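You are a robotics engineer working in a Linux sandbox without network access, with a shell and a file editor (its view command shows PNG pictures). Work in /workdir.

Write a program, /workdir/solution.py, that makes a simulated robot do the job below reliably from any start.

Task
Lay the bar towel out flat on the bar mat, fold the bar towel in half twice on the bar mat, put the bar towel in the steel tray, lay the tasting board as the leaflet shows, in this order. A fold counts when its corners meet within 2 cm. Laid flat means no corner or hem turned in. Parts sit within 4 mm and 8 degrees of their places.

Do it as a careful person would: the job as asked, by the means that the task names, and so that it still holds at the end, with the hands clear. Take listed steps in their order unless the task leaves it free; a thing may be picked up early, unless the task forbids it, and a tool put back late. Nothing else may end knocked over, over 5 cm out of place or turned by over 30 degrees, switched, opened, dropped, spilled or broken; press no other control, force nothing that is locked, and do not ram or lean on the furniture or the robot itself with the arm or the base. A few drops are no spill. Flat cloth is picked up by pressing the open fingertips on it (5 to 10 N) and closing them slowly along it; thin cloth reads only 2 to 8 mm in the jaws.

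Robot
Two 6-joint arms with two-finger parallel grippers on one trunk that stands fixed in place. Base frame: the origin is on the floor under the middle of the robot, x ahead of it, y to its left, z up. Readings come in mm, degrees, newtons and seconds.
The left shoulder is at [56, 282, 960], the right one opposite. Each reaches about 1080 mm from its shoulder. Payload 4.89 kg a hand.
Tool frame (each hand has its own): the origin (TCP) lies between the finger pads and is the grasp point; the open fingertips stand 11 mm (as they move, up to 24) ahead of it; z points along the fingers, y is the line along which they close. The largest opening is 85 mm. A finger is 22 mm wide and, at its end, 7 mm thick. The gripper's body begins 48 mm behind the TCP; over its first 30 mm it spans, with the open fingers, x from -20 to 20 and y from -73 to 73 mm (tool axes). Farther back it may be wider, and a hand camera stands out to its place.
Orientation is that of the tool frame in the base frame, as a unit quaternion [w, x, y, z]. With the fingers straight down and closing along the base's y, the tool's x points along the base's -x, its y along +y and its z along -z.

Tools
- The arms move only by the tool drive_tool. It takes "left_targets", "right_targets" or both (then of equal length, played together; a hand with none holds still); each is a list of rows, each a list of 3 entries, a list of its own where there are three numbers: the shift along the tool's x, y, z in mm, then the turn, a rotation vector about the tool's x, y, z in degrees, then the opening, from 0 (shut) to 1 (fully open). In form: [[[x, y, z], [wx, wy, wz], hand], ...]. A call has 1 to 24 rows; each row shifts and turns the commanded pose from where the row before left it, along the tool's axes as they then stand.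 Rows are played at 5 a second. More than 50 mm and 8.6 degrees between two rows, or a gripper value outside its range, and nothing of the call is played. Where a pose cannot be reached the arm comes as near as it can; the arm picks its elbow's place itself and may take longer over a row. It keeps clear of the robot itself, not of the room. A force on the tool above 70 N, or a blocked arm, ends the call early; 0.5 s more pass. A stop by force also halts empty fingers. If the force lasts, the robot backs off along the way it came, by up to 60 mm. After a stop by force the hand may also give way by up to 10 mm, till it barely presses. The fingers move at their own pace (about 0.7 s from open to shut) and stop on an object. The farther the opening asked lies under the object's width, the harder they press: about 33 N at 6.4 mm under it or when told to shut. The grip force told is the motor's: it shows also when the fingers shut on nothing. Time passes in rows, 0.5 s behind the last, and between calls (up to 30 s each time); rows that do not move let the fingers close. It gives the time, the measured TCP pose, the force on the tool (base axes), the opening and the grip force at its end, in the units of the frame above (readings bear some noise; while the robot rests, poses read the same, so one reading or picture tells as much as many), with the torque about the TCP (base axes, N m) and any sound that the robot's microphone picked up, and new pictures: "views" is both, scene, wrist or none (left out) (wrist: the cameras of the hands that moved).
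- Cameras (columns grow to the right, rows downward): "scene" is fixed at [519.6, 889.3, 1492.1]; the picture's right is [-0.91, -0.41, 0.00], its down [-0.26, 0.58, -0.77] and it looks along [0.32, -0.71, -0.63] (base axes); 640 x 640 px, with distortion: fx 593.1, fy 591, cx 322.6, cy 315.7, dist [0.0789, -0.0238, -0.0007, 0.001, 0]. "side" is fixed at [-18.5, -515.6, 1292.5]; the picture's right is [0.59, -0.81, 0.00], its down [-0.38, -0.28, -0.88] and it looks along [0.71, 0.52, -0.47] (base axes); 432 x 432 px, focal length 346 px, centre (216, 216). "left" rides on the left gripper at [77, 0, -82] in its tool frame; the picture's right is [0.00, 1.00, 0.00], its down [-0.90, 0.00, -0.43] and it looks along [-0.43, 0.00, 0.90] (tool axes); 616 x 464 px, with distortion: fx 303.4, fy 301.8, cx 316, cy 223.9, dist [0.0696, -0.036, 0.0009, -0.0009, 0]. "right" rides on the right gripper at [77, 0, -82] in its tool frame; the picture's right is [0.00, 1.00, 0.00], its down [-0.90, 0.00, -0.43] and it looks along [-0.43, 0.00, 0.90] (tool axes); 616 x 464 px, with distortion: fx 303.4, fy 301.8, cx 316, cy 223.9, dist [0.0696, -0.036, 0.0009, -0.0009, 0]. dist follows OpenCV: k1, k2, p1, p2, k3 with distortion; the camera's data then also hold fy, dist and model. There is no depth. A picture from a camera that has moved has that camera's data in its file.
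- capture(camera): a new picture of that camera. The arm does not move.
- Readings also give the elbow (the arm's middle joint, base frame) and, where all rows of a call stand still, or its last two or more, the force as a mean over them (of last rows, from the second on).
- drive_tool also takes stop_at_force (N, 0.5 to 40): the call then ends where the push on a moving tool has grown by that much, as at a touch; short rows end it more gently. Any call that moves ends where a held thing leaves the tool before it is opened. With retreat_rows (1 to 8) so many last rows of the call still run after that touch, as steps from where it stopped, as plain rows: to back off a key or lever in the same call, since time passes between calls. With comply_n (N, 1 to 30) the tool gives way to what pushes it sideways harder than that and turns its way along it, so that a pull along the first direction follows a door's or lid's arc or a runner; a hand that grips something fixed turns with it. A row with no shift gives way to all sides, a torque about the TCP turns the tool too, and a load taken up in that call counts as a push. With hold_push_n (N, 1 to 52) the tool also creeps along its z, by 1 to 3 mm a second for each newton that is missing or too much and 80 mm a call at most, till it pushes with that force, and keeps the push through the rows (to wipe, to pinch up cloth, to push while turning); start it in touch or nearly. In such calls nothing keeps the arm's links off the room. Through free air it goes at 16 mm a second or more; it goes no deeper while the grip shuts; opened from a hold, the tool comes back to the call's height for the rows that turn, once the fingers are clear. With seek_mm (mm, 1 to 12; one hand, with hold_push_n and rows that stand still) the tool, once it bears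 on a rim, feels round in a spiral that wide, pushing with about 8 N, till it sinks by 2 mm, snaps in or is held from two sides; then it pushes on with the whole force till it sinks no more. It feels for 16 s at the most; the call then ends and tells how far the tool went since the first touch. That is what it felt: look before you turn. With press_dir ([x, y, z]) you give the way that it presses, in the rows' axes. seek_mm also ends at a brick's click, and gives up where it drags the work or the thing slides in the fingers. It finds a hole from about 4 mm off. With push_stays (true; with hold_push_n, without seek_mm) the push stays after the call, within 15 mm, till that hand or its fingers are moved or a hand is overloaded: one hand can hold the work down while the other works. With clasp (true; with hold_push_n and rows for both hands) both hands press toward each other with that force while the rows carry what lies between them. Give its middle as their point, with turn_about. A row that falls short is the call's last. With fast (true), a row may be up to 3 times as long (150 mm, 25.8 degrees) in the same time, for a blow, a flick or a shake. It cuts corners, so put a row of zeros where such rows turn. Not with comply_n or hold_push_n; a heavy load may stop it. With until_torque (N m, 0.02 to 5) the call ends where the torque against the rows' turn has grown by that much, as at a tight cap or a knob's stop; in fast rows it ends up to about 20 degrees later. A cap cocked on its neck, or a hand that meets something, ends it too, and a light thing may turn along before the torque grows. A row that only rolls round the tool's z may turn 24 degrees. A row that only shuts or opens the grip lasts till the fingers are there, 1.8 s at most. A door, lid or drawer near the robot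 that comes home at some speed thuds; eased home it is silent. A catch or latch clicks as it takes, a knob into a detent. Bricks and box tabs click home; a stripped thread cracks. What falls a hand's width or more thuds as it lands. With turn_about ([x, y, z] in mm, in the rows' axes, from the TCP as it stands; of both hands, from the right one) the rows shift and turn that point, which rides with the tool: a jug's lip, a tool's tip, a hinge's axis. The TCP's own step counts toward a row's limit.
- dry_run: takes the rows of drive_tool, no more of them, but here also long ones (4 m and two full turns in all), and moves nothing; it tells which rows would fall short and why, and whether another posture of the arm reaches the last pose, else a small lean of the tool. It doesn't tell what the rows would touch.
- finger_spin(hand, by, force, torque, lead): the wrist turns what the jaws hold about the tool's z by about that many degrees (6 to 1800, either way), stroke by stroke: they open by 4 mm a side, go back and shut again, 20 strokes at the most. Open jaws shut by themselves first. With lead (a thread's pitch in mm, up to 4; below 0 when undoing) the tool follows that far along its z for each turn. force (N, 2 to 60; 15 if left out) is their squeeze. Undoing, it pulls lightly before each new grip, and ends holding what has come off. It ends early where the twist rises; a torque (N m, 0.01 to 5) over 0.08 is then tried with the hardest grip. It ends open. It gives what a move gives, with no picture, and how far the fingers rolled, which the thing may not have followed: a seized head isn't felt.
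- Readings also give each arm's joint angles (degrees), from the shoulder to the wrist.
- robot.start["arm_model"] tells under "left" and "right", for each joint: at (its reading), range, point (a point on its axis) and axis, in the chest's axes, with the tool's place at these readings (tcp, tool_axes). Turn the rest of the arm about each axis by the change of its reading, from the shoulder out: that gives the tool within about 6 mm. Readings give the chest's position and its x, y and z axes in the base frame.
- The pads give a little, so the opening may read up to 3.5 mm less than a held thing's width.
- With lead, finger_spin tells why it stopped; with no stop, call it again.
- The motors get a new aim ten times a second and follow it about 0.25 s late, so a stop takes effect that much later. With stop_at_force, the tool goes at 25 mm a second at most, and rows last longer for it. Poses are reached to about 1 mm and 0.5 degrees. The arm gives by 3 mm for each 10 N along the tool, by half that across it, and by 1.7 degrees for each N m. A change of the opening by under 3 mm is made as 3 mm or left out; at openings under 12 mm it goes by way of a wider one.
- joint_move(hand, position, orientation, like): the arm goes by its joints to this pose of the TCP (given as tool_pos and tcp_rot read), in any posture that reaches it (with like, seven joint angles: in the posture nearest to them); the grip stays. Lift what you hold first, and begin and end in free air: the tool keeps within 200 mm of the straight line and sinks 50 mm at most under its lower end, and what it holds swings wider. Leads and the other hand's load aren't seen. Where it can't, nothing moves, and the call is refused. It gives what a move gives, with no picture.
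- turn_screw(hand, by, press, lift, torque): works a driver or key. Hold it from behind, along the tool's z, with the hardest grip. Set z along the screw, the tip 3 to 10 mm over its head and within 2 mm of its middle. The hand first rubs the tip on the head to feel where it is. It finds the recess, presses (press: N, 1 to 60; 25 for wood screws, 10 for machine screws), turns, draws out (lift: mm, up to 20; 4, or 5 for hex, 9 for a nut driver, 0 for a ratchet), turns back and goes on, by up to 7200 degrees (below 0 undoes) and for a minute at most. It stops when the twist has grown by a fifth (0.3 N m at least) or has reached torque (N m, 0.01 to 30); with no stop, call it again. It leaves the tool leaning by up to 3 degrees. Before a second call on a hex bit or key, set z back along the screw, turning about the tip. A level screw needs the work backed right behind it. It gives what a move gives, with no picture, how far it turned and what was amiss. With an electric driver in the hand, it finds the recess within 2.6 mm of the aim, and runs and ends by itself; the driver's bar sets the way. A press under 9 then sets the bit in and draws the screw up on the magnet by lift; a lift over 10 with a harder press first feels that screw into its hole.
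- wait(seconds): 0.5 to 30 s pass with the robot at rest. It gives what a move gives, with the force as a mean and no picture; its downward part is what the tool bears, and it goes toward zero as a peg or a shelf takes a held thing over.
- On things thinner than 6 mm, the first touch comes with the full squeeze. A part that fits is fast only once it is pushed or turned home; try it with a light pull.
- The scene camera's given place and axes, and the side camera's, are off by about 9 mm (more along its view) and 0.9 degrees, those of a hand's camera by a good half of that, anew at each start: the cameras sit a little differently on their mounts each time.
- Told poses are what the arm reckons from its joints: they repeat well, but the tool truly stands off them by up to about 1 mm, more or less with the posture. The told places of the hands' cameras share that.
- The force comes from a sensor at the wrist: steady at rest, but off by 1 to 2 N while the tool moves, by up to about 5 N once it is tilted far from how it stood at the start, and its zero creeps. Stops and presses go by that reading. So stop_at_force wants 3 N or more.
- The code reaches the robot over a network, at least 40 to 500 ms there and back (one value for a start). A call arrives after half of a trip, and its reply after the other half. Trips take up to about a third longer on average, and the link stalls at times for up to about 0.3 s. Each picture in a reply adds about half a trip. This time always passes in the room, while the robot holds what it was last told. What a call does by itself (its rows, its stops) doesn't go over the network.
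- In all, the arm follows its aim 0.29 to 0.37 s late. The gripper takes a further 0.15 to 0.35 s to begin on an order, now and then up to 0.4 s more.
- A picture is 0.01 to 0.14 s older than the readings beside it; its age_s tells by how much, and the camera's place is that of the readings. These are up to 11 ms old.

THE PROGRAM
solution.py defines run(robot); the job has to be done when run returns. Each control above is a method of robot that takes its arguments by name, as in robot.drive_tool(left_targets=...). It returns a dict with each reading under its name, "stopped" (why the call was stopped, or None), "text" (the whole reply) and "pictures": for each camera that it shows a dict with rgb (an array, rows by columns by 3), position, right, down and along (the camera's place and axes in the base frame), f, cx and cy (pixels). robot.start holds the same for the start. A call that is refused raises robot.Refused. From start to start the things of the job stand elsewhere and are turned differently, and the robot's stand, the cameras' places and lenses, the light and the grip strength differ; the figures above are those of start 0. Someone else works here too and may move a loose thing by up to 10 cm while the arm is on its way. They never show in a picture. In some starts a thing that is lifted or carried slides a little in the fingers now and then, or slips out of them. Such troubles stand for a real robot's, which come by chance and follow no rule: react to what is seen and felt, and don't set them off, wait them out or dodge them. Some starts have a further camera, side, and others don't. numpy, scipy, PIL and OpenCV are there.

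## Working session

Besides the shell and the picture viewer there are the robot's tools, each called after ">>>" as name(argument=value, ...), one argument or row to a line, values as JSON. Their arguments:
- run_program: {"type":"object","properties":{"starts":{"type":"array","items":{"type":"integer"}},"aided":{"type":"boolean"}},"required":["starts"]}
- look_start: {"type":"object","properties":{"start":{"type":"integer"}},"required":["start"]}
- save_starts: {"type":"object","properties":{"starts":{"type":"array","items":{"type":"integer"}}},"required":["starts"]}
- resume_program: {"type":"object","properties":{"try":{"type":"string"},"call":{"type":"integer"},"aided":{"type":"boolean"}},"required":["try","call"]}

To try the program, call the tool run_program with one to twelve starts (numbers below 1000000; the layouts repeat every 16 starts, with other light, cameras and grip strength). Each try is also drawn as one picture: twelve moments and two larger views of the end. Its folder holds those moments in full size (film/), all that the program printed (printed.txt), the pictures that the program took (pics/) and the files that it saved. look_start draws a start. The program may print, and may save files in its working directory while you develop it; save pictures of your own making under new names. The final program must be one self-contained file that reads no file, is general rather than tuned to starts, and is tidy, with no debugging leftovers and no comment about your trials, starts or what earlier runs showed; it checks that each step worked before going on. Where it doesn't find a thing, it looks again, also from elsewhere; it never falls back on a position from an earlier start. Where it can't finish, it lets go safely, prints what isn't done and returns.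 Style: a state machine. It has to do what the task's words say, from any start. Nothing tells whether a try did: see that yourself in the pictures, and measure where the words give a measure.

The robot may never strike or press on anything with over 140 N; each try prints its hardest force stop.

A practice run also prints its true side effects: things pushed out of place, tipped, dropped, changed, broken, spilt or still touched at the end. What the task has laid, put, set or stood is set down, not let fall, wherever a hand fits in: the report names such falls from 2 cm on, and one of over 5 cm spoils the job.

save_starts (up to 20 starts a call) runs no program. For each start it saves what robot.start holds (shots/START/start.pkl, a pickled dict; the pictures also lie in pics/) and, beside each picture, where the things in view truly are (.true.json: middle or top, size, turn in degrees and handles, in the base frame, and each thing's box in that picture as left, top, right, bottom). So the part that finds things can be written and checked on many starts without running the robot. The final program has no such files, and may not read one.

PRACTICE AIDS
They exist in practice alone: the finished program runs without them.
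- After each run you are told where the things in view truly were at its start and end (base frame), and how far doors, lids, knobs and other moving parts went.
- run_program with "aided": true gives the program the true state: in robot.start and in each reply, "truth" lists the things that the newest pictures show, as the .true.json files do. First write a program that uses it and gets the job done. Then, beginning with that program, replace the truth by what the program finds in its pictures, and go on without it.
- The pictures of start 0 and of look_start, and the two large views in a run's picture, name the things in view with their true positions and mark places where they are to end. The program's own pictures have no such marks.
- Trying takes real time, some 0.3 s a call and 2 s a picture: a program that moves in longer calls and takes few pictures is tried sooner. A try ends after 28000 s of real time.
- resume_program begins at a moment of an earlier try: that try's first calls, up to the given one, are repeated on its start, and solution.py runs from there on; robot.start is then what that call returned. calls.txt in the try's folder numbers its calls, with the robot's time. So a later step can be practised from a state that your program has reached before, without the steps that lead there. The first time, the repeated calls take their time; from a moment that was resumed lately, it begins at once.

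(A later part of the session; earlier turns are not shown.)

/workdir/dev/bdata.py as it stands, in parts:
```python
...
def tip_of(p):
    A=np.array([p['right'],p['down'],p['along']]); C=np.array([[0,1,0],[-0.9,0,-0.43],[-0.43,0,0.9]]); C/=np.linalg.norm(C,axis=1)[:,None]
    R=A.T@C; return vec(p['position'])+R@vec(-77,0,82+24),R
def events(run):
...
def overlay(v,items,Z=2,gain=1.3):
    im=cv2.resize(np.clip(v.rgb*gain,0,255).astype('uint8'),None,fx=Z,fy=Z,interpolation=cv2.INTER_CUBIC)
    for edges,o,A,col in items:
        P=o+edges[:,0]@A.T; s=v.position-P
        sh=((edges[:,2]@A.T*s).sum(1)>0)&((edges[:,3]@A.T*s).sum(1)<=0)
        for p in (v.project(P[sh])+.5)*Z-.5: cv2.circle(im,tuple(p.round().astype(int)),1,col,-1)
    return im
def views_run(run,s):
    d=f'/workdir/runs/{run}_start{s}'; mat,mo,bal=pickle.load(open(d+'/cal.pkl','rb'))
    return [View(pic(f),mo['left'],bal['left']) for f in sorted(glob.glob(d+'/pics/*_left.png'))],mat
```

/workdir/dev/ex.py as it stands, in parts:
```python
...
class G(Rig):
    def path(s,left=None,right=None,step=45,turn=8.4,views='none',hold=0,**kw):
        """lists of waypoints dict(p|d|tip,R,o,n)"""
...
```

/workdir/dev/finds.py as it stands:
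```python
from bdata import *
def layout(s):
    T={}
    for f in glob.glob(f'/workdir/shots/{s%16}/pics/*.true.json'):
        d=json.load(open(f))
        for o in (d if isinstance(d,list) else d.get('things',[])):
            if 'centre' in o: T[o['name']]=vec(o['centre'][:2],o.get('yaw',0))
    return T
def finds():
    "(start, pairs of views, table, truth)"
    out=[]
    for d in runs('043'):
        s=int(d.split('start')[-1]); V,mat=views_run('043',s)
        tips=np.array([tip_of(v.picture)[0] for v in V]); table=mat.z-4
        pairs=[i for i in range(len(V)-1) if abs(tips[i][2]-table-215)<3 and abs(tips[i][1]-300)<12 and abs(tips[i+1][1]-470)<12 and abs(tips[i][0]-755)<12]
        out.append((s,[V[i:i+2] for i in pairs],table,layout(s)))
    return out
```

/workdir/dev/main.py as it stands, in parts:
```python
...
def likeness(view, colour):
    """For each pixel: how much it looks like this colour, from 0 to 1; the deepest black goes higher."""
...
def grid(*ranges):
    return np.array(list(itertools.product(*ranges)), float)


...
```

>>> run_program(
  starts=[108,109,110,111,112,113,114,115,116,117,118,119],
  aided=true,
)

```text
start 108: the program ran to its end; ended at 346 s after 133 calls; force stops 0; side effects: none; picture: runs/044_start108/film.png
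truly, at the start (base frame, mm): bar towel middle [945.0, -341.0, 761.0], its own corners [[885.0, -362.0, 741.0], [950.0, -431.0, 759.0], [985.0, -422.0, 744.0], [872.0, -274.0, 741.0]], 20% lying open; bar mat top [800.0, -10.0, 744.0], turned -90.0 degrees; towel tray top [725.0, -375.0, 744.0], turned -90.0 degrees; yellow taster glass middle [892.0, 340.0, 776.0], turned -98.0 degrees; yellow name block middle [812.0, 401.0, 756.0], turned -74.0 degrees; red taster glass middle [899.0, 512.0, 776.0], turned -95.0 degrees; red name block middle [799.0, 268.0, 756.0], turned -97.0 degrees; black taster glass middle [901.0, 228.0, 776.0], turned -100.0 degrees; black name block middle [821.0, 512.0, 756.0], turned -83.0 degrees; blue taster glass middle [916.0, 428.0, 776.0], turned -101.0 degrees; blue name block middle [801.0, 337.0, 756.0], turned -89.0 degrees; tasting board middle [705.0, 370.0, 755.0], turned -90.0 degrees; steel tray middle [725.0, -375.0, 751.0], turned -90.0 degrees
truly, at the end (base frame, mm): bar towel middle [945.0, -341.0, 761.0], its own corners [[885.0, -362.0, 741.0], [950.0, -431.0, 759.0], [985.0, -422.0, 744.0], [872.0, -274.0, 741.0]], 20% lying open; bar mat top [800.0, -10.0, 744.0], turned -90.0 degrees; towel tray top [725.0, -375.0, 744.0], turned -90.0 degrees; yellow taster glass middle [723.0, 470.0, 786.0], turned -29.0 degrees; yellow name block middle [668.0, 469.0, 778.0], turned -90.0 degrees; red taster glass middle [720.0, 402.0, 788.0], turned -12.0 degrees; red name block middle [668.0, 404.0, 778.0], turned -90.0 degrees; black taster glass middle [723.0, 338.0, 786.0], turned -31.0 degrees; black name block middle [668.0, 337.0, 778.0], turned -90.0 degrees; blue taster glass middle [723.0, 272.0, 786.0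], turned -31.0 degrees; blue name block middle [668.0, 270.0, 778.0], turned -90.0 degrees; tasting board middle [704.0, 370.0, 755.0], turned -90.0 degrees; steel tray middle [725.0, -375.0, 751.0], turned -90.0 degrees; leaflet middle [1111.0, 281.0, 873.0], turned -98.0 degrees

start 109: the program ran to its end; ended at 334 s after 105 calls; force stops 0; side effects: none; picture: runs/044_start109/film.png
truly, at the start (base frame, mm): bar towel middle [945.0, -341.0, 761.0], its own corners [[885.0, -362.0, 741.0], [950.0, -431.0, 759.0], [985.0, -422.0, 744.0], [872.0, -274.0, 741.0]], 20% lying open; bar mat top [800.0, -10.0, 744.0], turned -90.0 degrees; towel tray top [725.0, -375.0, 744.0], turned -90.0 degrees; yellow taster glass middle [900.0, 335.0, 776.0], turned -126.0 degrees; yellow name block middle [820.0, 411.0, 756.0], turned -96.0 degrees; red taster glass middle [930.0, 533.0, 776.0], turned -77.0 degrees; red name block middle [791.0, 242.0, 756.0], turned -110.0 degrees; black taster glass middle [901.0, 232.0, 776.0], turned -109.0 degrees; black name block middle [945.0, 445.0, 756.0], turned -102.0 degrees; blue taster glass middle [892.0, 411.0, 776.0], turned -95.0 degrees; blue name block middle [806.0, 337.0, 756.0], turned -87.0 degrees; tasting board middle [705.0, 370.0, 755.0], turned -90.0 degrees; steel tray middle [725.0, -375.0, 751.0], turned -90.0 degrees
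truly, at the end (base frame, mm): bar towel middle [945.0, -341.0, 761.0], its own corners [[885.0, -362.0, 741.0], [950.0, -431.0, 759.0], [985.0, -422.0, 744.0], [872.0, -274.0, 741.0]], 20% lying open; bar mat top [800.0, -10.0, 744.0], turned -90.0 degrees; towel tray top [725.0, -375.0, 744.0], turned -90.0 degrees; yellow taster glass middle [723.0, 470.0, 786.0], turned -11.0 degrees; yellow name block middle [820.0, 411.0, 756.0], turned -96.0 degrees; red taster glass middle [724.0, 404.0, 786.0], turned -7.0 degrees; red name block middle [791.0, 242.0, 756.0], turned -110.0 degrees; black taster glass middle [725.0, 88.0, 766.0], turned -170.0 degrees; black name block middle [945.0, 445.0, 756.0], turned -102.0 degrees; blue taster glass middle [724.0, 272.0, 786.0], turned -55.0 degrees; blue name block middle [806.0, 337.0, 756.0], turned -87.0 degrees; tasting board middle [705.0, 370.0, 755.0], turned -90.0 degrees; steel tray middle [725.0, -375.0, 751.0], turned -90.0 degrees; leaflet middle [1098.0, 249.0, 873.0], turned -84.0 degrees

start 110: the program ran to its end; ended at 466 s after 178 calls; force stops 0; side effects: none; picture: runs/044_start110/film.png
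truly, at the start (base frame, mm): bar towel middle [945.0, -341.0, 761.0], its own corners [[885.0, -362.0, 741.0], [950.0, -431.0, 759.0], [985.0, -422.0, 744.0], [872.0, -274.0, 741.0]], 20% lying open; bar mat top [800.0, -10.0, 744.0], turned -90.0 degrees; towel tray top [725.0, -375.0, 744.0], turned -90.0 degrees; yellow taster glass middle [914.0, 320.0, 776.0], turned -91.0 degrees; yellow name block middle [810.0, 396.0, 756.0], turned -79.0 degrees; red taster glass middle [912.0, 545.0, 776.0], turned -81.0 degrees; red name block middle [857.0, 290.0, 756.0], turned -104.0 degrees; black taster glass middle [921.0, 257.0, 776.0], turned -91.0 degrees; black name block middle [795.0, 516.0, 756.0], turned -79.0 degrees; blue taster glass middle [911.0, 400.0, 776.0], turned -94.0 degrees; blue name block middle [808.0, 289.0, 756.0], turned -110.0 degrees; tasting board middle [705.0, 370.0, 755.0], turned -90.0 degrees; steel tray middle [725.0, -375.0, 751.0], turned -90.0 degrees
truly, at the end (base frame, mm): bar towel middle [945.0, -341.0, 761.0], its own corners [[885.0, -362.0, 741.0], [950.0, -431.0, 759.0], [985.0, -422.0, 744.0], [872.0, -274.0, 741.0]], 20% lying open; bar mat top [800.0, -10.0, 744.0], turned -90.0 degrees; towel tray top [725.0, -375.0, 744.0], turned -90.0 degrees; yellow taster glass middle [724.0, 470.0, 786.0], turned 24.0 degrees; yellow name block middle [780.0, 394.0, 756.0], turned -47.0 degrees; red taster glass middle [723.0, 403.0, 786.0], turned -11.0 degrees; red name block middle [669.0, 403.0, 778.0], turned -91.0 degrees; black taster glass middle [723.0, 337.0, 786.0], turned -20.0 degrees; black name block middle [780.0, 442.0, 746.0], turned -92.0 degrees; blue taster glass middle [723.0, 272.0, 786.0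], turned 56.0 degrees; blue name block middle [669.0, 271.0, 778.0], turned -90.0 degrees; tasting board middle [705.0, 370.0, 755.0], turned -90.0 degrees; steel tray middle [725.0, -375.0, 751.0], turned -90.0 degrees; leaflet middle [1097.0, 377.0, 873.0], turned -79.0 degrees

start 111: the program ran to its end; ended at 416 s after 149 calls; force stops 0; side effects: none; picture: runs/044_start111/film.png
truly, at the start (base frame, mm): bar towel middle [945.0, -341.0, 761.0], its own corners [[885.0, -362.0, 741.0], [950.0, -431.0, 759.0], [985.0, -422.0, 744.0], [872.0, -274.0, 741.0]], 20% lying open; bar mat top [800.0, -10.0, 744.0], turned -90.0 degrees; towel tray top [725.0, -375.0, 744.0], turned -90.0 degrees; yellow taster glass middle [975.0, 332.0, 776.0], turned -84.0 degrees; yellow name block middle [953.0, 400.0, 756.0], turned -77.0 degrees; red taster glass middle [845.0, 563.0, 776.0], turned -105.0 degrees; red name block middle [809.0, 262.0, 756.0], turned -86.0 degrees; black taster glass middle [932.0, 251.0, 776.0], turned -113.0 degrees; black name block middle [798.0, 485.0, 756.0], turned -99.0 degrees; blue taster glass middle [881.0, 442.0, 776.0], turned -103.0 degrees; blue name block middle [873.0, 365.0, 756.0], turned -89.0 degrees; steel tray middle [725.0, -375.0, 751.0], turned -90.0 degrees
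truly, at the end (base frame, mm): bar towel middle [945.0, -341.0, 761.0], its own corners [[885.0, -362.0, 741.0], [950.0, -431.0, 759.0], [985.0, -422.0, 744.0], [872.0, -274.0, 741.0]], 20% lying open; bar mat top [800.0, -10.0, 744.0], turned -90.0 degrees; towel tray top [725.0, -375.0, 744.0], turned -90.0 degrees; yellow taster glass middle [724.0, 470.0, 786.0], turned -11.0 degrees; yellow name block middle [669.0, 470.0, 778.0], turned -90.0 degrees; red taster glass middle [723.0, 404.0, 786.0], turned -32.0 degrees; red name block middle [669.0, 403.0, 778.0], turned -90.0 degrees; black taster glass middle [724.0, 338.0, 786.0], turned -39.0 degrees; black name block middle [784.0, 496.0, 756.0], turned -104.0 degrees; blue taster glass middle [723.0, 270.0, 786.0], turned -35.0 degrees; blue name block middle [669.0, 271.0, 778.0], turned -90.0 degrees; tasting board middle [705.0, 370.0, 755.0], turned -90.0 degrees; steel tray middle [725.0, -375.0, 751.0], turned -90.0 degrees; leaflet middle [1128.0, 395.0, 873.0], turned -92.0 degrees

start 112: the program ran to its end; ended at 632 s after 223 calls; force stops 0; side effects: none; picture: runs/044_start112/film.png
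truly, at the start (base frame, mm): bar towel middle [945.0, -341.0, 761.0], its own corners [[885.0, -362.0, 741.0], [950.0, -431.0, 759.0], [985.0, -422.0, 744.0], [872.0, -274.0, 741.0]], 20% lying open; bar mat top [800.0, -10.0, 744.0], turned -90.0 degrees; towel tray top [725.0, -375.0, 744.0], turned -90.0 degrees; yellow taster glass middle [897.0, 330.0, 776.0], turned -69.0 degrees; yellow name block middle [850.0, 413.0, 756.0], turned -92.0 degrees; red taster glass middle [783.0, 565.0, 776.0], turned -75.0 degrees; red name block middle [839.0, 244.0, 756.0], turned -122.0 degrees; black taster glass middle [905.0, 250.0, 776.0], turned -104.0 degrees; black name block middle [809.0, 465.0, 756.0], turned -112.0 degrees; blue taster glass middle [928.0, 400.0, 776.0], turned -86.0 degrees; blue name block middle [807.0, 364.0, 756.0], turned -97.0 degrees; steel tray middle [725.0, -375.0, 751.0], turned -90.0 degrees; tasting board middle [705.0, 370.0, 755.0], turned -90.0 degrees
truly, at the end (base frame, mm): bar towel middle [945.0, -341.0, 761.0], its own corners [[885.0, -362.0, 741.0], [950.0, -431.0, 759.0], [985.0, -422.0, 744.0], [872.0, -274.0, 741.0]], 20% lying open; bar mat top [800.0, -10.0, 744.0], turned -90.0 degrees; towel tray top [725.0, -375.0, 744.0], turned -90.0 degrees; yellow taster glass middle [723.0, 469.0, 786.0], turned -44.0 degrees; yellow name block middle [668.0, 469.0, 778.0], turned -90.0 degrees; red taster glass middle [723.0, 404.0, 786.0], turned -4.0 degrees; red name block middle [839.0, 242.0, 756.0], turned -122.0 degrees; black taster glass middle [723.0, 337.0, 786.0], turned -34.0 degrees; black name block middle [809.0, 463.0, 756.0], turned -112.0 degrees; blue taster glass middle [723.0, 272.0, 786.0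], turned -15.0 degrees; blue name block middle [670.0, 271.0, 778.0], turned -90.0 degrees; tasting board middle [705.0, 370.0, 755.0], turned -90.0 degrees; steel tray middle [725.0, -375.0, 751.0], turned -90.0 degrees; leaflet middle [1141.0, 322.0, 873.0], turned -100.0 degrees

start 113: the program ran to its end; ended at 377 s after 137 calls; force stops 0; side effects: none; picture: runs/044_start113/film.png
truly, at the start (base frame, mm): bar towel middle [945.0, -341.0, 761.0], its own corners [[885.0, -362.0, 741.0], [950.0, -431.0, 759.0], [985.0, -422.0, 744.0], [872.0, -274.0, 741.0]], 20% lying open; bar mat top [800.0, -10.0, 744.0], turned -90.0 degrees; towel tray top [725.0, -375.0, 744.0], turned -90.0 degrees; yellow taster glass middle [930.0, 329.0, 776.0], turned -81.0 degrees; yellow name block middle [849.0, 390.0, 756.0], turned -112.0 degrees; red taster glass middle [944.0, 486.0, 776.0], turned -79.0 degrees; red name block middle [800.0, 247.0, 756.0], turned -99.0 degrees; black taster glass middle [954.0, 247.0, 776.0], turned -100.0 degrees; black name block middle [843.0, 460.0, 756.0], turned -49.0 degrees; blue taster glass middle [951.0, 413.0, 776.0], turned -109.0 degrees; blue name block middle [820.0, 312.0, 756.0], turned -109.0 degrees; tasting board middle [705.0, 370.0, 755.0], turned -90.0 degrees; steel tray middle [725.0, -375.0, 751.0], turned -90.0 degrees
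truly, at the end (base frame, mm): bar towel middle [945.0, -341.0, 761.0], its own corners [[885.0, -362.0, 741.0], [950.0, -431.0, 759.0], [985.0, -422.0, 744.0], [872.0, -274.0, 741.0]], 20% lying open; bar mat top [800.0, -10.0, 744.0], turned -90.0 degrees; towel tray top [725.0, -375.0, 744.0], turned -90.0 degrees; yellow taster glass middle [723.0, 470.0, 786.0], turned -8.0 degrees; yellow name block middle [669.0, 468.0, 778.0], turned -90.0 degrees; red taster glass middle [724.0, 403.0, 786.0], turned -5.0 degrees; red name block middle [756.0, 297.0, 778.0], turned -99.0 degrees; black taster glass middle [723.0, 338.0, 786.0], turned -30.0 degrees; black name block middle [670.0, 336.0, 778.0], turned -90.0 degrees; blue taster glass middle [723.0, 272.0, 786.0], turned 7.0 degrees; blue name block middle [669.0, 270.0, 778.0], turned -90.0 degrees; tasting board middle [705.0, 370.0, 755.0], turned -90.0 degrees; steel tray middle [725.0, -375.0, 751.0], turned -90.0 degrees

start 114: the program ran to its end; ended at 452 s after 163 calls; force stops 0; side effects: none; picture: runs/044_start114/film.png
truly, at the start (base frame, mm): bar towel middle [945.0, -341.0, 761.0], its own corners [[885.0, -362.0, 741.0], [950.0, -431.0, 759.0], [985.0, -422.0, 744.0], [872.0, -274.0, 741.0]], 20% lying open; bar mat top [800.0, -10.0, 744.0], turned -90.0 degrees; towel tray top [725.0, -375.0, 744.0], turned -90.0 degrees; yellow taster glass middle [902.0, 350.0, 776.0], turned -88.0 degrees; yellow name block middle [817.0, 400.0, 756.0], turned -75.0 degrees; red taster glass middle [800.0, 558.0, 776.0], turned -74.0 degrees; red name block middle [821.0, 246.0, 756.0], turned -89.0 degrees; black taster glass middle [891.0, 227.0, 776.0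], turned -83.0 degrees; black name block middle [826.0, 482.0, 756.0], turned -92.0 degrees; blue taster glass middle [891.0, 470.0, 776.0], turned -103.0 degrees; blue name block middle [794.0, 323.0, 756.0], turned -101.0 degrees; tasting board middle [705.0, 370.0, 755.0], turned -90.0 degrees; steel tray middle [725.0, -375.0, 751.0], turned -90.0 degrees; leaflet middle [1085.0, 352.0, 873.0], turned -82.0 degrees
truly, at the end (base frame, mm): bar towel middle [945.0, -341.0, 761.0], its own corners [[885.0, -362.0, 741.0], [950.0, -431.0, 759.0], [985.0, -422.0, 744.0], [872.0, -274.0, 741.0]], 20% lying open; bar mat top [800.0, -10.0, 744.0], turned -90.0 degrees; towel tray top [725.0, -375.0, 744.0], turned -90.0 degrees; yellow taster glass middle [723.0, 470.0, 786.0], turned -19.0 degrees; yellow name block middle [720.0, 453.0, 829.0], turned -138.0 degrees; red taster glass middle [724.0, 404.0, 786.0], turned -3.0 degrees; red name block middle [670.0, 403.0, 778.0], turned -91.0 degrees; black taster glass middle [724.0, 338.0, 786.0], turned -12.0 degrees; black name block middle [669.0, 337.0, 778.0], turned -89.0 degrees; blue taster glass middle [723.0, 269.0, 788.0], turned -32.0 degrees; blue name block middle [669.0, 271.0, 778.0], turned -90.0 degrees; tasting board middle [705.0, 370.0, 755.0], turned -90.0 degrees; steel tray middle [725.0, -375.0, 751.0], turned -90.0 degrees; leaflet middle [1085.0, 352.0, 873.0], turned -82.0 degrees

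start 115: the program ran to its end; ended at 419 s after 159 calls; force stops 0; side effects: none; picture: runs/044_start115/film.png
truly, at the start (base frame, mm): bar towel middle [945.0, -341.0, 761.0], its own corners [[885.0, -362.0, 741.0], [950.0, -431.0, 759.0], [985.0, -422.0, 744.0], [872.0, -274.0, 741.0]], 20% lying open; bar mat top [800.0, -10.0, 744.0], turned -90.0 degrees; towel tray top [725.0, -375.0, 744.0], turned -90.0 degrees; yellow taster glass middle [871.0, 341.0, 776.0], turned -93.0 degrees; yellow name block middle [929.0, 344.0, 756.0], turned -120.0 degrees; red taster glass middle [891.0, 544.0, 776.0], turned -57.0 degrees; red name block middle [821.0, 230.0, 756.0], turned -93.0 degrees; black taster glass middle [873.0, 248.0, 776.0], turned -84.0 degrees; black name block middle [822.0, 449.0, 756.0], turned -70.0 degrees; blue taster glass middle [908.0, 436.0, 776.0], turned -66.0 degrees; blue name block middle [804.0, 319.0, 756.0], turned -119.0 degrees; steel tray middle [725.0, -375.0, 751.0], turned -90.0 degrees
truly, at the end (base frame, mm): bar towel middle [945.0, -341.0, 761.0], its own corners [[885.0, -362.0, 741.0], [950.0, -431.0, 759.0], [985.0, -422.0, 744.0], [872.0, -274.0, 741.0]], 20% lying open; bar mat top [800.0, -10.0, 744.0], turned -90.0 degrees; towel tray top [725.0, -375.0, 744.0], turned -90.0 degrees; yellow taster glass middle [723.0, 470.0, 786.0], turned -20.0 degrees; yellow name block middle [668.0, 470.0, 778.0], turned -90.0 degrees; red taster glass middle [722.0, 403.0, 786.0], turned 13.0 degrees; red name block middle [667.0, 404.0, 778.0], turned 89.0 degrees; black taster glass middle [721.0, 338.0, 786.0], turned -14.0 degrees; black name block middle [666.0, 339.0,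 778.0], turned -90.0 degrees; blue taster glass middle [720.0, 272.0, 786.0], turned 0.0 degrees; blue name block middle [666.0, 271.0, 778.0], turned -91.0 degrees; tasting board middle [703.0, 371.0, 755.0], turned -90.0 degrees; steel tray middle [725.0, -375.0, 751.0], turned -90.0 degrees; leaflet middle [1081.0, 288.0, 873.0], turned -90.0 degrees

start 116: the program ran to its end; ended at 300 s after 113 calls; force stops 0; side effects: none; picture: runs/044_start116/film.png
truly, at the start (base frame, mm): bar towel middle [945.0, -341.0, 761.0], its own corners [[885.0, -362.0, 741.0], [950.0, -431.0, 759.0], [985.0, -422.0, 744.0], [872.0, -274.0, 741.0]], 20% lying open; bar mat top [800.0, -10.0, 744.0], turned -90.0 degrees; towel tray top [725.0, -375.0, 744.0], turned -90.0 degrees; yellow taster glass middle [920.0, 331.0, 776.0], turned -107.0 degrees; yellow name block middle [828.0, 399.0, 756.0], turned -109.0 degrees; red taster glass middle [842.0, 567.0, 776.0], turned -74.0 degrees; red name block middle [860.0, 258.0, 756.0], turned -106.0 degrees; black taster glass middle [928.0, 248.0, 776.0], turned -95.0 degrees; black name block middle [842.0, 496.0, 756.0], turned -120.0 degrees; blue taster glass middle [892.0, 417.0, 776.0], turned -96.0 degrees; blue name block middle [795.0, 243.0, 756.0], turned -109.0 degrees; steel tray middle [725.0, -375.0, 751.0], turned -90.0 degrees; tasting board middle [705.0, 370.0, 755.0], turned -90.0 degrees
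truly, at the end (base frame, mm): bar towel middle [945.0, -341.0, 761.0], its own corners [[885.0, -362.0, 741.0], [950.0, -431.0, 759.0], [985.0, -422.0, 744.0], [872.0, -274.0, 741.0]], 20% lying open; bar mat top [800.0, -10.0, 744.0], turned -90.0 degrees; towel tray top [725.0, -375.0, 744.0], turned -90.0 degrees; yellow taster glass middle [723.0, 469.0, 786.0], turned -6.0 degrees; yellow name block middle [669.0, 468.0, 778.0], turned -90.0 degrees; red taster glass middle [723.0, 403.0, 786.0], turned -4.0 degrees; red name block middle [668.0, 403.0, 778.0], turned -90.0 degrees; black taster glass middle [724.0, 337.0, 786.0], turned -24.0 degrees; black name block middle [669.0, 337.0, 778.0], turned -90.0 degrees; blue taster glass middle [724.0, 272.0, 786.0], turned -27.0 degrees; blue name block middle [669.0, 271.0, 778.0], turned -90.0 degrees; tasting board middle [705.0, 370.0, 755.0], turned -90.0 degrees; steel tray middle [725.0, -375.0, 751.0], turned -90.0 degrees; leaflet middle [1080.0, 300.0, 873.0], turned -87.0 degrees

start 117: the program ran to its end; ended at 261 s after 101 calls; force stops 0; side effects: none; picture: runs/044_start117/film.png
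truly, at the start (base frame, mm): bar towel middle [945.0, -341.0, 761.0], its own corners [[885.0, -362.0, 741.0], [950.0, -431.0, 759.0], [985.0, -422.0, 744.0], [872.0, -274.0, 741.0]], 20% lying open; bar mat top [800.0, -10.0, 744.0], turned -90.0 degrees; towel tray top [725.0, -375.0, 744.0], turned -90.0 degrees; yellow taster glass middle [938.0, 353.0, 776.0], turned -81.0 degrees; yellow name block middle [875.0, 358.0, 756.0], turned -107.0 degrees; red taster glass middle [959.0, 512.0, 776.0], turned -91.0 degrees; red name block middle [800.0, 259.0, 756.0], turned -108.0 degrees; black taster glass middle [905.0, 234.0, 776.0], turned -62.0 degrees; black name block middle [796.0, 512.0, 756.0], turned -62.0 degrees; blue taster glass middle [920.0, 436.0, 776.0], turned -113.0 degrees; blue name block middle [805.0, 371.0, 756.0], turned -108.0 degrees; steel tray middle [725.0, -375.0, 751.0], turned -90.0 degrees
truly, at the end (base frame, mm):

start 118: the program ran to its end; ended at 486 s after 162 calls; force stops 0; side effects: none; picture: runs/044_start118/film.png
truly, at the start (base frame, mm): bar towel middle [945.0, -341.0, 761.0], its own corners [[885.0, -362.0, 741.0], [950.0, -431.0, 759.0], [985.0, -422.0, 744.0], [872.0, -274.0, 741.0]], 20% lying open; bar mat top [800.0, -10.0, 744.0], turned -90.0 degrees; towel tray top [725.0, -375.0, 744.0], turned -90.0 degrees; yellow taster glass middle [934.0, 344.0, 776.0], turned -85.0 degrees; yellow name block middle [861.0, 363.0, 756.0], turned -108.0 degrees; red taster glass middle [905.0, 523.0, 776.0], turned -56.0 degrees; red name block middle [848.0, 233.0, 756.0], turned -87.0 degrees; black taster glass middle [923.0, 246.0, 776.0], turned -122.0 degrees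; black name block middle [822.0, 529.0, 756.0], turned -113.0 degrees; blue taster glass middle [883.0, 443.0, 776.0], turned -100.0 degrees; blue name block middle [808.0, 378.0, 756.0], turned -90.0 degrees; steel tray middle [725.0, -375.0, 751.0], turned -90.0 degrees; tasting board middle [705.0, 370.0, 755.0], turned -90.0 degrees
truly, at the end (base frame, mm): bar towel middle [945.0, -341.0, 761.0], its own corners [[885.0, -362.0, 741.0], [950.0, -431.0, 759.0], [985.0, -422.0, 744.0], [872.0, -274.0, 741.0]], 20% lying open; bar mat top [800.0, -10.0, 744.0], turned -90.0 degrees; towel tray top [725.0, -375.0, 744.0], turned -90.0 degrees; yellow taster glass middle [723.0, 471.0, 786.0], turned -14.0 degrees; yellow name block middle [848.0, 368.0, 746.0], turned -115.0 degrees; red taster glass middle [724.0, 403.0, 786.0], turned 15.0 degrees; red name block middle [848.0, 233.0, 756.0], turned -87.0 degrees; black taster glass middle [721.0, 95.0, 780.0], turned 127.0 degrees; black name block middle [822.0, 529.0, 756.0], turned -113.0 degrees; blue taster glass middle [724.0, 272.0, 786.0], turned 168.0 degrees; blue name block middle [808.0, 378.0, 756.0], turned -90.0 degrees; tasting board middle [705.0, 370.0, 755.0], turned -90.0 degrees; leaflet middle [1107.0, 317.0, 873.0], turned -96.0 degrees; steel tray middle [725.0, -375.0, 751.0], turned -90.0 degrees

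start 119: the program ran to its end; ended at 272 s after 100 calls; force stops 0; side effects: none; picture: runs/044_start119/film.png
truly, at the start (base frame, mm): bar towel middle [945.0, -341.0, 761.0], its own corners [[885.0, -362.0, 741.0], [950.0, -431.0, 759.0], [985.0, -422.0, 744.0], [872.0, -274.0, 741.0]], 20% lying open; bar mat top [800.0, -10.0, 744.0], turned -90.0 degrees; towel tray top [725.0, -375.0, 744.0], turned -90.0 degrees; yellow taster glass middle [915.0, 321.0, 776.0], turned -89.0 degrees; yellow name block middle [801.0, 424.0, 756.0], turned -74.0 degrees; red taster glass middle [868.0, 527.0, 776.0], turned -96.0 degrees; red name block middle [838.0, 231.0, 756.0], turned -115.0 degrees; black taster glass middle [898.0, 225.0, 776.0], turned -99.0 degrees; black name block middle [796.0, 486.0, 756.0], turned -89.0 degrees; blue taster glass middle [878.0, 392.0, 776.0], turned -120.0 degrees; blue name block middle [837.0, 306.0, 756.0], turned -76.0 degrees; steel tray middle [725.0, -375.0, 751.0], turned -90.0 degrees
truly, at the end (base frame, mm): bar towel middle [945.0, -341.0, 761.0], its own corners [[885.0, -362.0, 741.0], [950.0, -431.0, 759.0], [985.0, -422.0, 744.0], [872.0, -274.0, 741.0]], 20% lying open; bar mat top [800.0, -10.0, 744.0], turned -90.0 degrees; towel tray top [725.0, -375.0, 744.0], turned -90.0 degrees; yellow taster glass middle [724.0, 469.0, 786.0], turned -4.0 degrees; yellow name block middle [801.0, 424.0, 756.0], turned -74.0 degrees; red taster glass middle [724.0, 403.0, 786.0], turned -26.0 degrees; red name block middle [833.0, 232.0, 756.0], turned -102.0 degrees; black taster glass middle [655.0, 152.0, 780.0], turned 171.0 degrees; black name block middle [796.0, 486.0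, 756.0], turned -89.0 degrees; blue taster glass middle [724.0, 272.0, 786.0], turned -50.0 degrees; blue name block middle [837.0, 306.0, 756.0], turned -76.0 degrees; tasting board middle [705.0, 370.0, 755.0], turned -90.0 degrees; steel tray middle [725.0, -375.0, 751.0], turned -90.0 degrees
```

```bash
cd /workdir; cat > dev/bsum.py <<'EOF'
import sys,glob,re
for d in sorted(glob.glob(f'/workdir/runs/{sys.argv[1]}_*'),key=lambda d:int(d.split('start')[-1].split('_')[0])):
    if len(sys.argv)>2 and d.split('start')[-1] not in sys.argv[2:]: continue
    out=[]; last={}
    for l in open(d+'/log.txt'):
        l=re.sub(r' o [\d.]+ [\d.]+$','',l.strip()); l=re.sub(r'^\d+s #\d+ ','',l); w=l.split()
        if not w: continue
        if w[0]=='found': last.setdefault(w[3]+w[2],[]).append(w[-1])
        elif w[0]=='TAKE': out.append(f"\n   {w[1][:3]}{w[3][0].upper()} f{'/'.join(last.get(w[1]+w[3],[])[-4:])}"); last={}
        elif w[0]=='close': out.append('c'+w[-1])
        elif w[0]=='gripped' and w[1]!='True': out.append('NOREACH')
        elif w[0]=='in': out.append('h'+''.join(w[2:-1])+w[-1])
        elif w[0]=='board': out.append('b'+w[-1])
        elif w[0] in('down','sought'): out.append(w[0][0]+w[1])
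        elif w[0] in('PUT','SLIP'): out.append(w[0])
        elif w[0]=='ends': out.append(l)
        elif w[0] in('DROPPED','lying','stood'): out.append(l.split(' tip')[0].replace('.0',''))
        elif w[0]=='put': out.append(l.split(' tip')[0].replace('.0','')[3:])
        elif w[0]=='check': out.append(f"{w[3][:3]}{w[2][0]}{''.join(w[4:7])}{w[7]}")
        elif w[0] in('CHECK','TROUBLE','END','Traceback'): out.append('\n   '+l)
    print(d.split('start')[-1],' '.join(out))
EOF
python3 dev/bsum.py 044
```

```text
108 b101 
   yelG f77 c74 h[0.4,0.4]82 b94 d4.4  ([724, 470, 786], -29, 0) 
   redG f78 c73 h[1.0,0.6]82 b95 d4.9  ([722, 402, 788], -12, 7) 
   blaG f84 c81 h[0.2,1.7]86 b97 d0.1  ([724, 338, 786], -31, 0) 
   bluG f84 c77 h[0.0,0.0]85 b87 d0.0  ([724, 272, 786], -31, 0) yelg[1.6,0.5,-2.2,0.0] redg[0.2,-0.9,-0.4,0.0] blag[1.2,1.0,-1.5,0.0] blug[1.7,0.6,-1.5,0.0] 
   CHECK True 
   yelB f95 c96 h[0.8,0.8]93 b97 d7.5 s-0.5  ([669, 469, 778], -90, 0) 
   blaB f88 c83 h[-0.1,2.3]83 b85 d7.4 s7.4 PUT b67 
   redB f90 c91 h[0.8,0.9]89 b88 d7.3 s-0.7  ([668, 404, 778], -90, 0) 
   bluB f81 c85 h[1.2,0.9]95 b90 d7.5 s-0.4  ([667, 271, 778], -90, 0) 
   blaB f87 c81 h[0.4,2.9]84 b76 d7.6 s-0.4  ([668, 337, 778], -90, 0) yelg[2.0,0.1,-2.1,0.0] redg[0.6,-1.2,0.6,0.0] blag[2.0,0.8,-2.1,0.0] blug[2.5,0.2,-1.7,0.0] yelb[2.1,-0.5,-1.5,0.0] redb[2.2,0.5,-2.4,0.0] blab[1.7,-0.8,-2.2,0.0] blub[0.8,-0.8,-1.1,0.0] 
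   CHECK True 
   END 345.9 442.75099182128906
109 b99 
   yelG f78 c79 h[-0.9,0.7]90 b88 d-0.1  ([723, 470, 786], -11, 0) 
   redG f82 c75 h[-0.6,0.8]86 b101 d-0.0  ([724, 404, 786], -7, 0) 
   blaG f84 c77 DROPPED 0.46 ([864, 330, 762], -173, 88) b88 
   bluG f80 c75 h[-0.2,1.0]86 b100 d-0.2  ([724, 272, 786], -55, 0) 
   blaG f28/87 c54 c40 
   blaG f56/53/32/38 c50 b79 
   blaG f59/40/31/35 c49 b79 
   blaG f59/52/31/34 c50 b80 
   blaG f58/42/29/35 c49 b79 
   TROUBLE the black taster glass could not be seated 
   END 334.0 470.8374843597412
110 b98 
   yelG f80 c69 h[0.6,1.1]79 b94 d0.1  ([724, 470, 786], 24, 0) 
   redG f82 c78 h[-0.1,0.8]82 b96 d-0.1  ([723, 403, 786], -11, 0) 
   blaG f92 c87 h[-0.4,1.3]76 b97 d0.1  ([723, 337, 786], -20, 0) 
   bluG f84 c78 DROPPED 0.41 ([843, 451, 762], 33, 88) b80 
   bluG f30/82 c85 c54 lying ([725, 85, 766], 0, 88) ends 134.70874 138.3143 stood ([724, 93, 780], -15, 0) 
   bluG f67/41/14/0 c81 h[-0.1,1.1]84 b92 d-0.2  ([723, 272, 786], 56, 0) yelg[1.1,-0.2,0.8,0.0] redg[0.8,-0.4,0.0,0.0] blag[0.0,0.0,0.9,0.0] blug[0.4,0.2,0.2,0.0] 
   CHECK True 
   redB f93 c93 h[0.2,-0.4]88 b96 d-0.5  ([669, 403, 778], -91, 0) 
   blaB f89 c84 DROPPED 0.71 ([780, 442, 746], -92, 90) b66 
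   bluB f91 c90 h[0.2,-0.1]95 b90 d-0.6  ([669, 271, 778], -90, 0) 
   yelB f77 c89 NOREACH b60 
   yelB f77 c89 NOREACH b60 
   yelB f78 c89 NOREACH b61 
   yelB f77 c89 NOREACH b61 
   yelB f80 c89 NOREACH b59 
   yelB f77 c87 NOREACH b60 
   TROUBLE the yellow name block could not be seated 
   END 465.7 626.842645406723
111 b103 
   yelG f84 c10 b103 
   redG f81 c78 h[-0.8,1.6]85 b100 d4.6  ([723, 404, 786], -32, 0) 
   blaG f89 c85 DROPPED 0.49 ([892, 269, 776], -109, 0) b97 
   bluG f83 c78 h[-3.2,2.0]81 b95 d-6.0  ([723, 270, 786], -35, 0) 
   yelG f85 c82 h[0.1,1.5]90 b73 d0.4  ([724, 469, 786], -11, 0) 
   blaG f89 c86 h[0.1,1.7]89 b78 d-0.2  ([724, 338, 786], -39, 0) yelg[0.3,0.7,-0.6,0.0] redg[0.1,1.3,-1.1,0.0] blag[0.8,1.6,-0.6,0.0] blug[0.6,-0.2,-0.2,0.0] 
   CHECK True 
   yelB f93 c96 h[0.6,0.8]95 b98 d7.7 s-0.3  ([669, 470, 778], -90, 0) 
   redB f91 c92 h[0.1,1.1]91 b85 d-0.7  ([670, 402, 778], -90, 0) 
   blaB f78 c80 DROPPED 0.4 ([783, 497, 756], -101, 0) b56 
   bluB f96 c96 h[0.4,0.8]95 b91 d-0.5  ([670, 271, 778], -90, 0) 
   blaB f69/42/38/41 c80 h[-0.1,0.8]79 b73 d7.8 s6.8 PUT b50 b47 b49 b49 
   TROUBLE the tasting board was not found 
   END 415.6 520.8727519512177
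112 b91 
   yelG f78 c78 h[0.2,-0.5]86 b77 d0.1  ([723, 469, 786], -44, 0) 
   redG f76 c73 h[1.1,-0.5]85 b76 d-0.3  ([723, 404, 786], -4, 0) 
   blaG f86 c85 h[0.4,-0.8]71 b72 d-0.1  ([723, 337, 786], -34, 0) 
   bluG f81 c71 h[1.2,-0.8]79 b77 d-0.1  ([723, 272, 786], -15, 0) yelg[-0.6,-0.7,0.6,0.0] redg[-0.4,0.9,-1.3,0.0] blag[-0.2,-0.3,-0.8,0.0] blug[-0.4,2.2,1.7,0.0] 
   CHECK True 
   yelB f95 c96 h[-0.4,-0.6]94 b55 d7.0 s-0.9  ([668, 469, 778], -90, 0) 
   redB f95 c95 h[0.6,-0.7]94 b44 PUT b57 
   blaB f59/55/36/31 c62 h[0.6,-0.8]45 b39 PUT b57 
   bluB f89 c90 h[0.0,-0.7]85 b45 PUT b18 b41 b53 
   redB f94 c95 h[0.4,-0.5]93 b48 PUT b17 b17 b15 b59 
   blaB f58/51/34/34 c64 h[1.5,0.2]52 b43 PUT b21 b42 b17 b59 
   bluB f90 c94 h[0.5,-1.0]85 b55 d-0.5  ([670, 271, 778], -90, 0) 
   redB f94 c95 h[1.0,-0.2]93 b43 PUT b18 b16 b52 
   blaB f62/46/34/33 c65 h[1.4,0.2]50 b48 PUT b19 b16 b16 b50 
   redB f95 c95 h[0.4,-0.4]94 b47 PUT b19 b17 b20 b50 
   TROUBLE the tasting board was not found 
   END 631.4 840.8496432304382
113 b101 
   yelG f76 c6 b102 
   redG f82 c73 DROPPED 02 ([940, 485, 776], -74, 0) b100 
   blaG f85 c87 h[0.5,-0.4]85 b89 d-0.2  ([723, 338, 786], -30, 0) 
   yelG f75 c70 h[1.6,-0.3]75 b93 d-0.2  ([723, 470, 786], -8, 0) 
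   bluG f83 c77 h[2.2,-0.7]79 b88 d0.1  ([723, 272, 786], 7, 0) 
   redG f81 c74 h[0.9,-0.8]80 b75 d-0.0  ([723, 404, 786], -5, 0) yelg[-0.4,0.8,0.8,0.0] redg[0.8,1.0,-0.8,0.0] blag[0.7,1.1,-1.3,0.0] blug[0.0,1.3,0.6,0.0] 
   CHECK True 
   yelB f90 c95 h[-0.6,-0.7]94 b83 d-0.7  ([669, 468, 778], -90, 0) 
   blaB f93 c92 h[-1.0,-1.2]76 b80 d7.2 s-0.7  ([670, 336, 778], -90, 0) 
   redB f92 c91 DROPPED 0.55 ([756, 297, 778], -99, 0) b64 
   bluB f95 c96 h[0.0,-0.6]94 b77 d-0.4  ([669, 270, 778], -90, 0) 
   TROUBLE the red name block was not found 
   END 376.4 468.06931734085083
114 b101 
   yelG f80 c69 h[0.1,1.4]81 b96 d4.9  ([723, 470, 786], -19, 0) 
   redG f81 c74 DROPPED 0.34 ([800, 613, 762], -12, 88) b93 
   blaG f85 c76 h[-0.2,1.5]76 b96 d0.1  ([724, 338, 786], -12, 0) 
   bluG f87 c77 h[0.1,0.9]89 b89 d4.7  ([723, 269, 788], -32, 7) 
   redG f28/64/16/0 c79 c84 lying ([722, 94, 766], -5, 88) ends 165.52902 142.533 stood ([722, 95, 780], -73, 0) 
   redG f63/47/16/0 c75 h[-0.1,1.4]87 b73 d-0.2  ([724, 404, 786], -3, 0) yelg[0.2,1.8,-1.9,0.0] redg[1.6,1.3,-2.8,0.0] blag[1.4,1.1,-1.3,0.0] blug[1.1,-1.5,0.9,0.0] 
   CHECK True 
   yelB f94 c96 DROPPED 0.96 ([720, 453, 829], -138, 90) b70 
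   redB f92 c91 h[0.0,0.4]94 b97 d-0.8  ([669, 403, 778], -91, 0) 
   blaB f94 c89 h[0.2,0.3]60 b93 PUT b63 
   bluB f87 c84 h[0.9,0.2]92 b91 d-0.2  ([669, 271, 778], -90, 0) 
   blaB f94 c91 h[-0.1,0.1]63 b89 d-0.5  ([669, 337, 778], -89, 0) 
   TROUBLE the yellow name block was not found 
   END 451.9 578.3967406749725
115 b103 
   yelG f76 c11 b104 
   redG f82 c71 h[0.6,0.4]82 b98 d-0.1  ([723, 403, 786], 14, 0) 
   blaG f83 c81 h[0.6,0.2]78 b100 d-0.1  ([723, 337, 786], -14, 0) 
   bluG f76 c78 DROPPED 0.78 ([874, 405, 777], -69, 3) b89 
   yelG f77 c76 h[0.6,0.0]81 b73 d-0.1  ([724, 470, 786], -20, 0) 
   bluG f79 c79 h[-0.1,0.3]85 b92 d-0.0  ([723, 272, 786], 0, 0) yelg[0.9,-0.3,0.6,0.0] redg[1.1,-1.1,-0.6,0.0] blag[0.4,-0.9,-0.2,0.0] blug[-0.5,-0.4,1.5,0.0] 
   CHECK True 
   yelB f82 c96 h[0.8,-0.9]95 b97 d-0.6  ([669, 469, 778], -90, 0) 
   redB f91 c92 DROPPED 0.54 ([812, 254, 746], -88, 90) b62 
   blaB f89 c84 h[-0.1,0.1]75 b89 d7.5 s-0.2  ([666, 339, 778], -90, 0) 
   bluB f90 c95 h[0.5,-0.6]93 b90 d-0.4  ([666, 271, 778], -91, 0) 
   redB f52/91 c92 c95 lying ([725, 92, 750], 0, 90) ends 158.54755 80.990746 stood ([725, 88, 760], 1, 0) 
   redB f81 c96 h[1.5,-0.8]86 b80 d-0.7  ([667, 404, 778], 89, 0) yelg[0.3,0.8,0.4,0.0] redg[0.3,0.0,-0.8,0.0] blag[-0.1,0.0,-0.2,0.0] blug[0.3,0.0,0.4,0.0] yelb[-0.1,-0.3,1.7,0.0] redb[-0.1,0.0,0.2,0.0] blab[-0.7,0.5,-0.2,0.0] blub[-1.0,-0.4,1.3,0.0] 
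   CHECK True 
   END 419.3 520.3728222846985
116 b102 
   yelG f77 c74 h[0.8,1.6]85 b96 d-0.1  ([723, 469, 786], -6, 0) 
   redG f82 c76 h[0.4,1.8]83 b95 d-0.1  ([723, 403, 786], -4, 0) 
   blaG f90 c85 h[0.4,1.6]77 b95 d-0.1  ([724, 337, 786], -24, 0) 
   bluG f83 c75 h[0.8,1.3]83 b85 d0.2  ([724, 272, 786], -27, 0) yelg[0.8,0.5,0.8,0.0] redg[1.0,1.0,0.0,0.0] blag[1.4,0.9,0.8,0.0] blug[1.8,1.1,0.8,0.0] 
   CHECK True 
   yelB f94 c96 h[-0.5,1.5]95 b98 d-0.5  ([669, 468, 778], -90, 0) 
   redB f92 c93 h[0.1,2.2]91 b85 d7.4 s-0.5  ([668, 403, 778], -90, 0) 
   blaB f93 c93 h[-0.8,1.4]63 b83 d-0.6  ([669, 337, 778], -90, 0) 
   bluB f92 c96 h[0.1,1.9]95 b87 d-0.3  ([669, 271, 778], -90, 0) yelg[-1.0,-0.3,0.4,0.0] redg[-0.6,0.1,-0.2,0.0] blag[-0.4,0.0,0.6,0.0] blug[0.1,0.3,0.9,0.0] yelb[-0.2,-0.4,0.8,0.0] redb[-1.0,0.6,-0.2,0.0] blab[-1.2,-0.3,1.5,0.0] blub[-1.6,-0.3,2.1,0.0] 
   CHECK True 
   END 299.9 358.2242910861969
117 b98 
   yelG f80 c73 h[0.6,-1.3]80 b85 d-0.1  ([724, 470, 786], 19, 0) 
   redG f83 c79 DROPPED 0.16 ([1013, 541, 762], -65, 88) b93 
   blaG f80 c80 h[0.4,-0.7]78 b92 d-0.3  ([724, 338, 786], 9, 0) 
   bluG f78 c67 h[1.0,-1.0]87 b89 d-0.3  ([724, 272, 786], -43, 0) 
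   redG f30/54/19/21 c73 c84 lying ([727, 91, 766], -1, 88) ends 105.74439 110.16 stood ([728, 89, 781], 17, 177) 
   redG f50/37/18/22 c46 b81 
   redG f51/39/17/23 c47 b81 
   redG f53/38/16/21 c48 b82 
   redG f51/38/16/20 c48 b81 
   TROUBLE the red taster glass could not be seated 
   END 261.0 329.28106784820557
118 b98 
   yelG f80 c73 h[-0.8,1.4]79 b89 d0.0  ([723, 470, 786], -15, 0) 
   redG f82 c7 b92 
   blaG f84 c80 DROPPED 0.1 ([890, 326, 762], -168, 88) b91 
   bluG f80 c78 h[-0.4,2.0]87 b80 d4.8  ([724, 272, 786], -33, 0) 
   redG f81 c74 h[-0.8,1.5]79 b87 d0.1  ([725, 403, 786], 15, 0) 
   blaG f35/79 c85 c62 lying ([724, 86, 766], -180, 88) ends 80.06578 76.19249 stood ([721, 95, 780], 127, 180) 
   blaG f57/42/38/35 c53 h[-3.4,0.8]25 b84 d-10.0  ([721, 95, 780], 127, 180) yelg[1.1,1.1,0.6,0.0] redg[1.8,0.6,0.4,0.0] blag[-0.2,0.8,-10.1,0.0] blug[-0.3,1.2,-10.5,0.0] 
   CHECK False 
   bluG f49/50/65/25 c70 h[-2.0,2.0]86 b81 d0.3  ([724, 272, 786], 168, 0) 
   blaG f33/63/0/0 c34 b82 
   blaG f35/54/0/0 c36 b83 
   blaG f35/58/0/0 c34 b82 
   blaG f31/60/0/0 c36 b82 
   blaG f31/57/0/0 c32 b80 
   blaG f34/60/0/0 c34 b82 
   TROUBLE the black taster glass could not be seated 
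   END 485.9 724.0608580112457
119 b102 
   yelG f80 c76 h[0.2,1.4]84 b94 d0.1  ([724, 469, 786], -4, 0) 
   redG f83 c74 h[0.0,1.3]84 b93 d-0.4  ([724, 403, 786], -26, 0) 
   blaG f87 c77 DROPPED 0.74 ([935, 232, 762], -102, 88) b89 
   bluG f82 c73 h[0.0,1.6]88 b88 d0.0  ([724, 272, 786], -50, 0) 
   blaG f60/76 c83 c72 lying ([724, 94, 766], 179, 88) ends 97.28096 70.479294 stood ([727, 92, 780], 166, 0) 
   blaG f60/49/40/40 c13 b83 
   blaG f62/50/39/27 c46 b83 
   blaG f62/49/34/32 c40 b83 
   blaG f60/50/37/30 c46 b83 
   TROUBLE the black taster glass could not be seated 
   END 271.7 371.85456371307373
```

```bash
cd /workdir; for s in 96 97 98 99 100 101 102 103 104 105 106 107; do awk -v s=$s '/TAKE/{n=$2" "$4} /in hand/{h=$5 $6 $7 $8} / rim /{r=$0} / down /{d=$4} /went since/{w=$0; sub(/.*touch: /,"",w); sub(/\|.*/,"| stop",w)} /sought/{so=$4} / put /{ if (n ~ /glass/ && w!="") {sub(/ tip.*/,"",r); sub(/ tip.*/,""); print s,n,h,r,"down",d,w,"sought",so,$0}; w=""}' runs/043_start$s/log.txt; done; echo; grep -h -B3 "went since" runs/044_*/log.txt | grep "went since\|in hand\|board" | cut -c1-110 | paste - - - | sed 's/ o [0-9.]* [0-9.]*//g; s/the left tool went since the first touch//; s/stopped in row.*/stop/' | cut -c1-200
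```

```text
97 yellow glass [3.9,0.4,-5.3,0.0]    rim ([724.0, 471.0, 797.0], 35.0, 0) down 14.1 [0.9, 1.7, -0.2] sought 6.6    put ([724.0, 471.0, 786.0], 32.0, 0)
101 red glass [4.0,-0.5,-5.3,-0.3]    rim ([724.0, 405.0, 797.0], -36.0, 1) down 11.5 [0.1, -2.2, -5.1] sought 6.2    put ([724.0, 402.0, 786.0], -32.0, 0)
101 blue glass [4.3,-0.4,-5.3,-0.6]    rim ([723.0, 275.0, 798.0], -44.0, 1) down 14.4 [3.5, -2.1, -1.0] sought 6.1    put ([726.0, 272.0, 786.0], -40.0, 0)
102 yellow glass [1.7,0.8,-4.7,-1.2]    rim ([724.0, 471.0, 798.0], -15.0, 1) down 11.6 [-2.9, -0.5, -5.5] sought 6.0    put ([721.0, 472.0, 786.0], -13.0, 0)
102 red glass [2.7,1.0,-5.9,-0.6]    rim ([723.0, 408.0, 797.0], -16.0, 1) down 13.9 [-1.6, -3.4, -5.2] | stop sought 7.3    put ([722.0, 405.0, 786.0], -15.0, 0)
102 blue glass [1.3,0.2,-4.2,-0.3]    rim ([724.0, 276.0, 798.0], -29.0, 1) down 17.6 [-1.9, -1.0, -6.5] | stop sought 11.2    put ([723.0, 273.0, 786.0], -29.0, 0)
103 yellow glass [3.3,-0.2,-4.4,0.0]    rim ([724.0, 472.0, 799.0], -4.0, 0) down 11.9 [-4.1, -1.3, -0.2] sought 5.5    put ([720.0, 469.0, 786.0], -1.0, 0)

178s #69 in hand [0.8, 0.8] 93	178s #69 board [705.0, 370.8, 739.7, 0.0] 97	   !! 73 : [-1.6, -0.2, -7.9] | stop
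212s #82 in hand [-0.1, 2.3] 83	212s #82 board [704.8, 370.1, 739.7, 0.0] 85	   !! 86 : [-2.7, 0.4, -0.1] | stop
261s #99 in hand [0.8, 0.9] 89	261s #99 board [703.6, 370.9, 739.7, 0.2] 88	   !! 103 : [-0.6, 0.7, -7.9] | stop
295s #112 in hand [1.2, 0.9] 95	295s #112 board [703.4, 370.1, 739.7, 0.0] 90	   !! 116 : [-2.0, -0.7, -7.9] | stop
328s #125 in hand [0.4, 2.9] 84	328s #125 board [703.3, 370.6, 739.7, 0.0] 76	   !! 129 : [-0.4, 1.7, -7.9] | stop
237s #85 in hand [0.6, 0.8] 95	237s #85 board [704.2, 370.8, 740.0, 0.1] 98	   !! 89 : [-1.6, 0.8, -7.9] | stop
370s #133 in hand [-0.1, 0.8] 79	370s #133 board [704.3, 370.4, 740.0, -0.0] 73	   !! 137 : [-3.0, 1.0, -0.9] | stop
187s #69 in hand [-0.4, -0.6] 94	187s #69 board [705.9, 368.9, 739.9, 0.1] 55	   !! 73 : [-1.3, -0.2, -7.8] | stop
278s #98 in hand [-1.0, -1.2] 76	278s #98 board [705.8, 369.2, 740.0, 0.1] 80	   !! 102 : [0.4, -1.8, -8.0] | stop
279s #108 in hand [-0.1, 0.1] 75	279s #108 board [705.4, 368.9, 740.0, 0.2] 89	   !! 112 : [-3.6, 3.1, -7.8] | stop
219s #81 in hand [0.1, 2.2] 91	219s #81 board [705.1, 372.0, 739.7, 0.1] 85	   !! 85 : [-0.8, 1.7, -7.8] | stop
```

```bash
cd /workdir; cat > /tmp/t7.py <<'EOF'
import sys; sys.path.insert(0,'/workdir/dev')
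from finds import *
ims=[]
E=[e for e in events('044') if e['what']=='hover' and e['start']==112 and 'block' in e['name']] if 0 else []
V,mat=views_run('044',112)
k=[i for i,v in enumerate(V) if abs(tip_of(v.picture)[0][0]-669)<4 and tip_of(v.picture)[0][2]<830]
for i in k[:2]+k[-1:]: ims.append(overlay(V[i],[(SEATS,vec(705,370,mat.z-4),np.eye(3),(0,255,0))],Z=1,gain=1))
ims+=[np.clip(v.rgb,0,255).astype('uint8') for v in V[-4:-2]]+[(likeness(V[-4],'beige')*255).astype('uint8')]
for s,js in ((119,(-3,-5)),(109,(-3,))):
    V,mat=views_run('044',s)
    k=[i for i,v in enumerate(V) if abs(tip_of(v.picture)[0][1]-90)<40 and 830<tip_of(v.picture)[0][2]<845 and i>10]
    print(k)
    ims+=[np.clip(V[i].rgb,0,255).astype('uint8') for i in k[:2]]
grid(ims[:9],3)
EOF
python3 /tmp/t7.py
```

```text
[33, 37]
[33]
```

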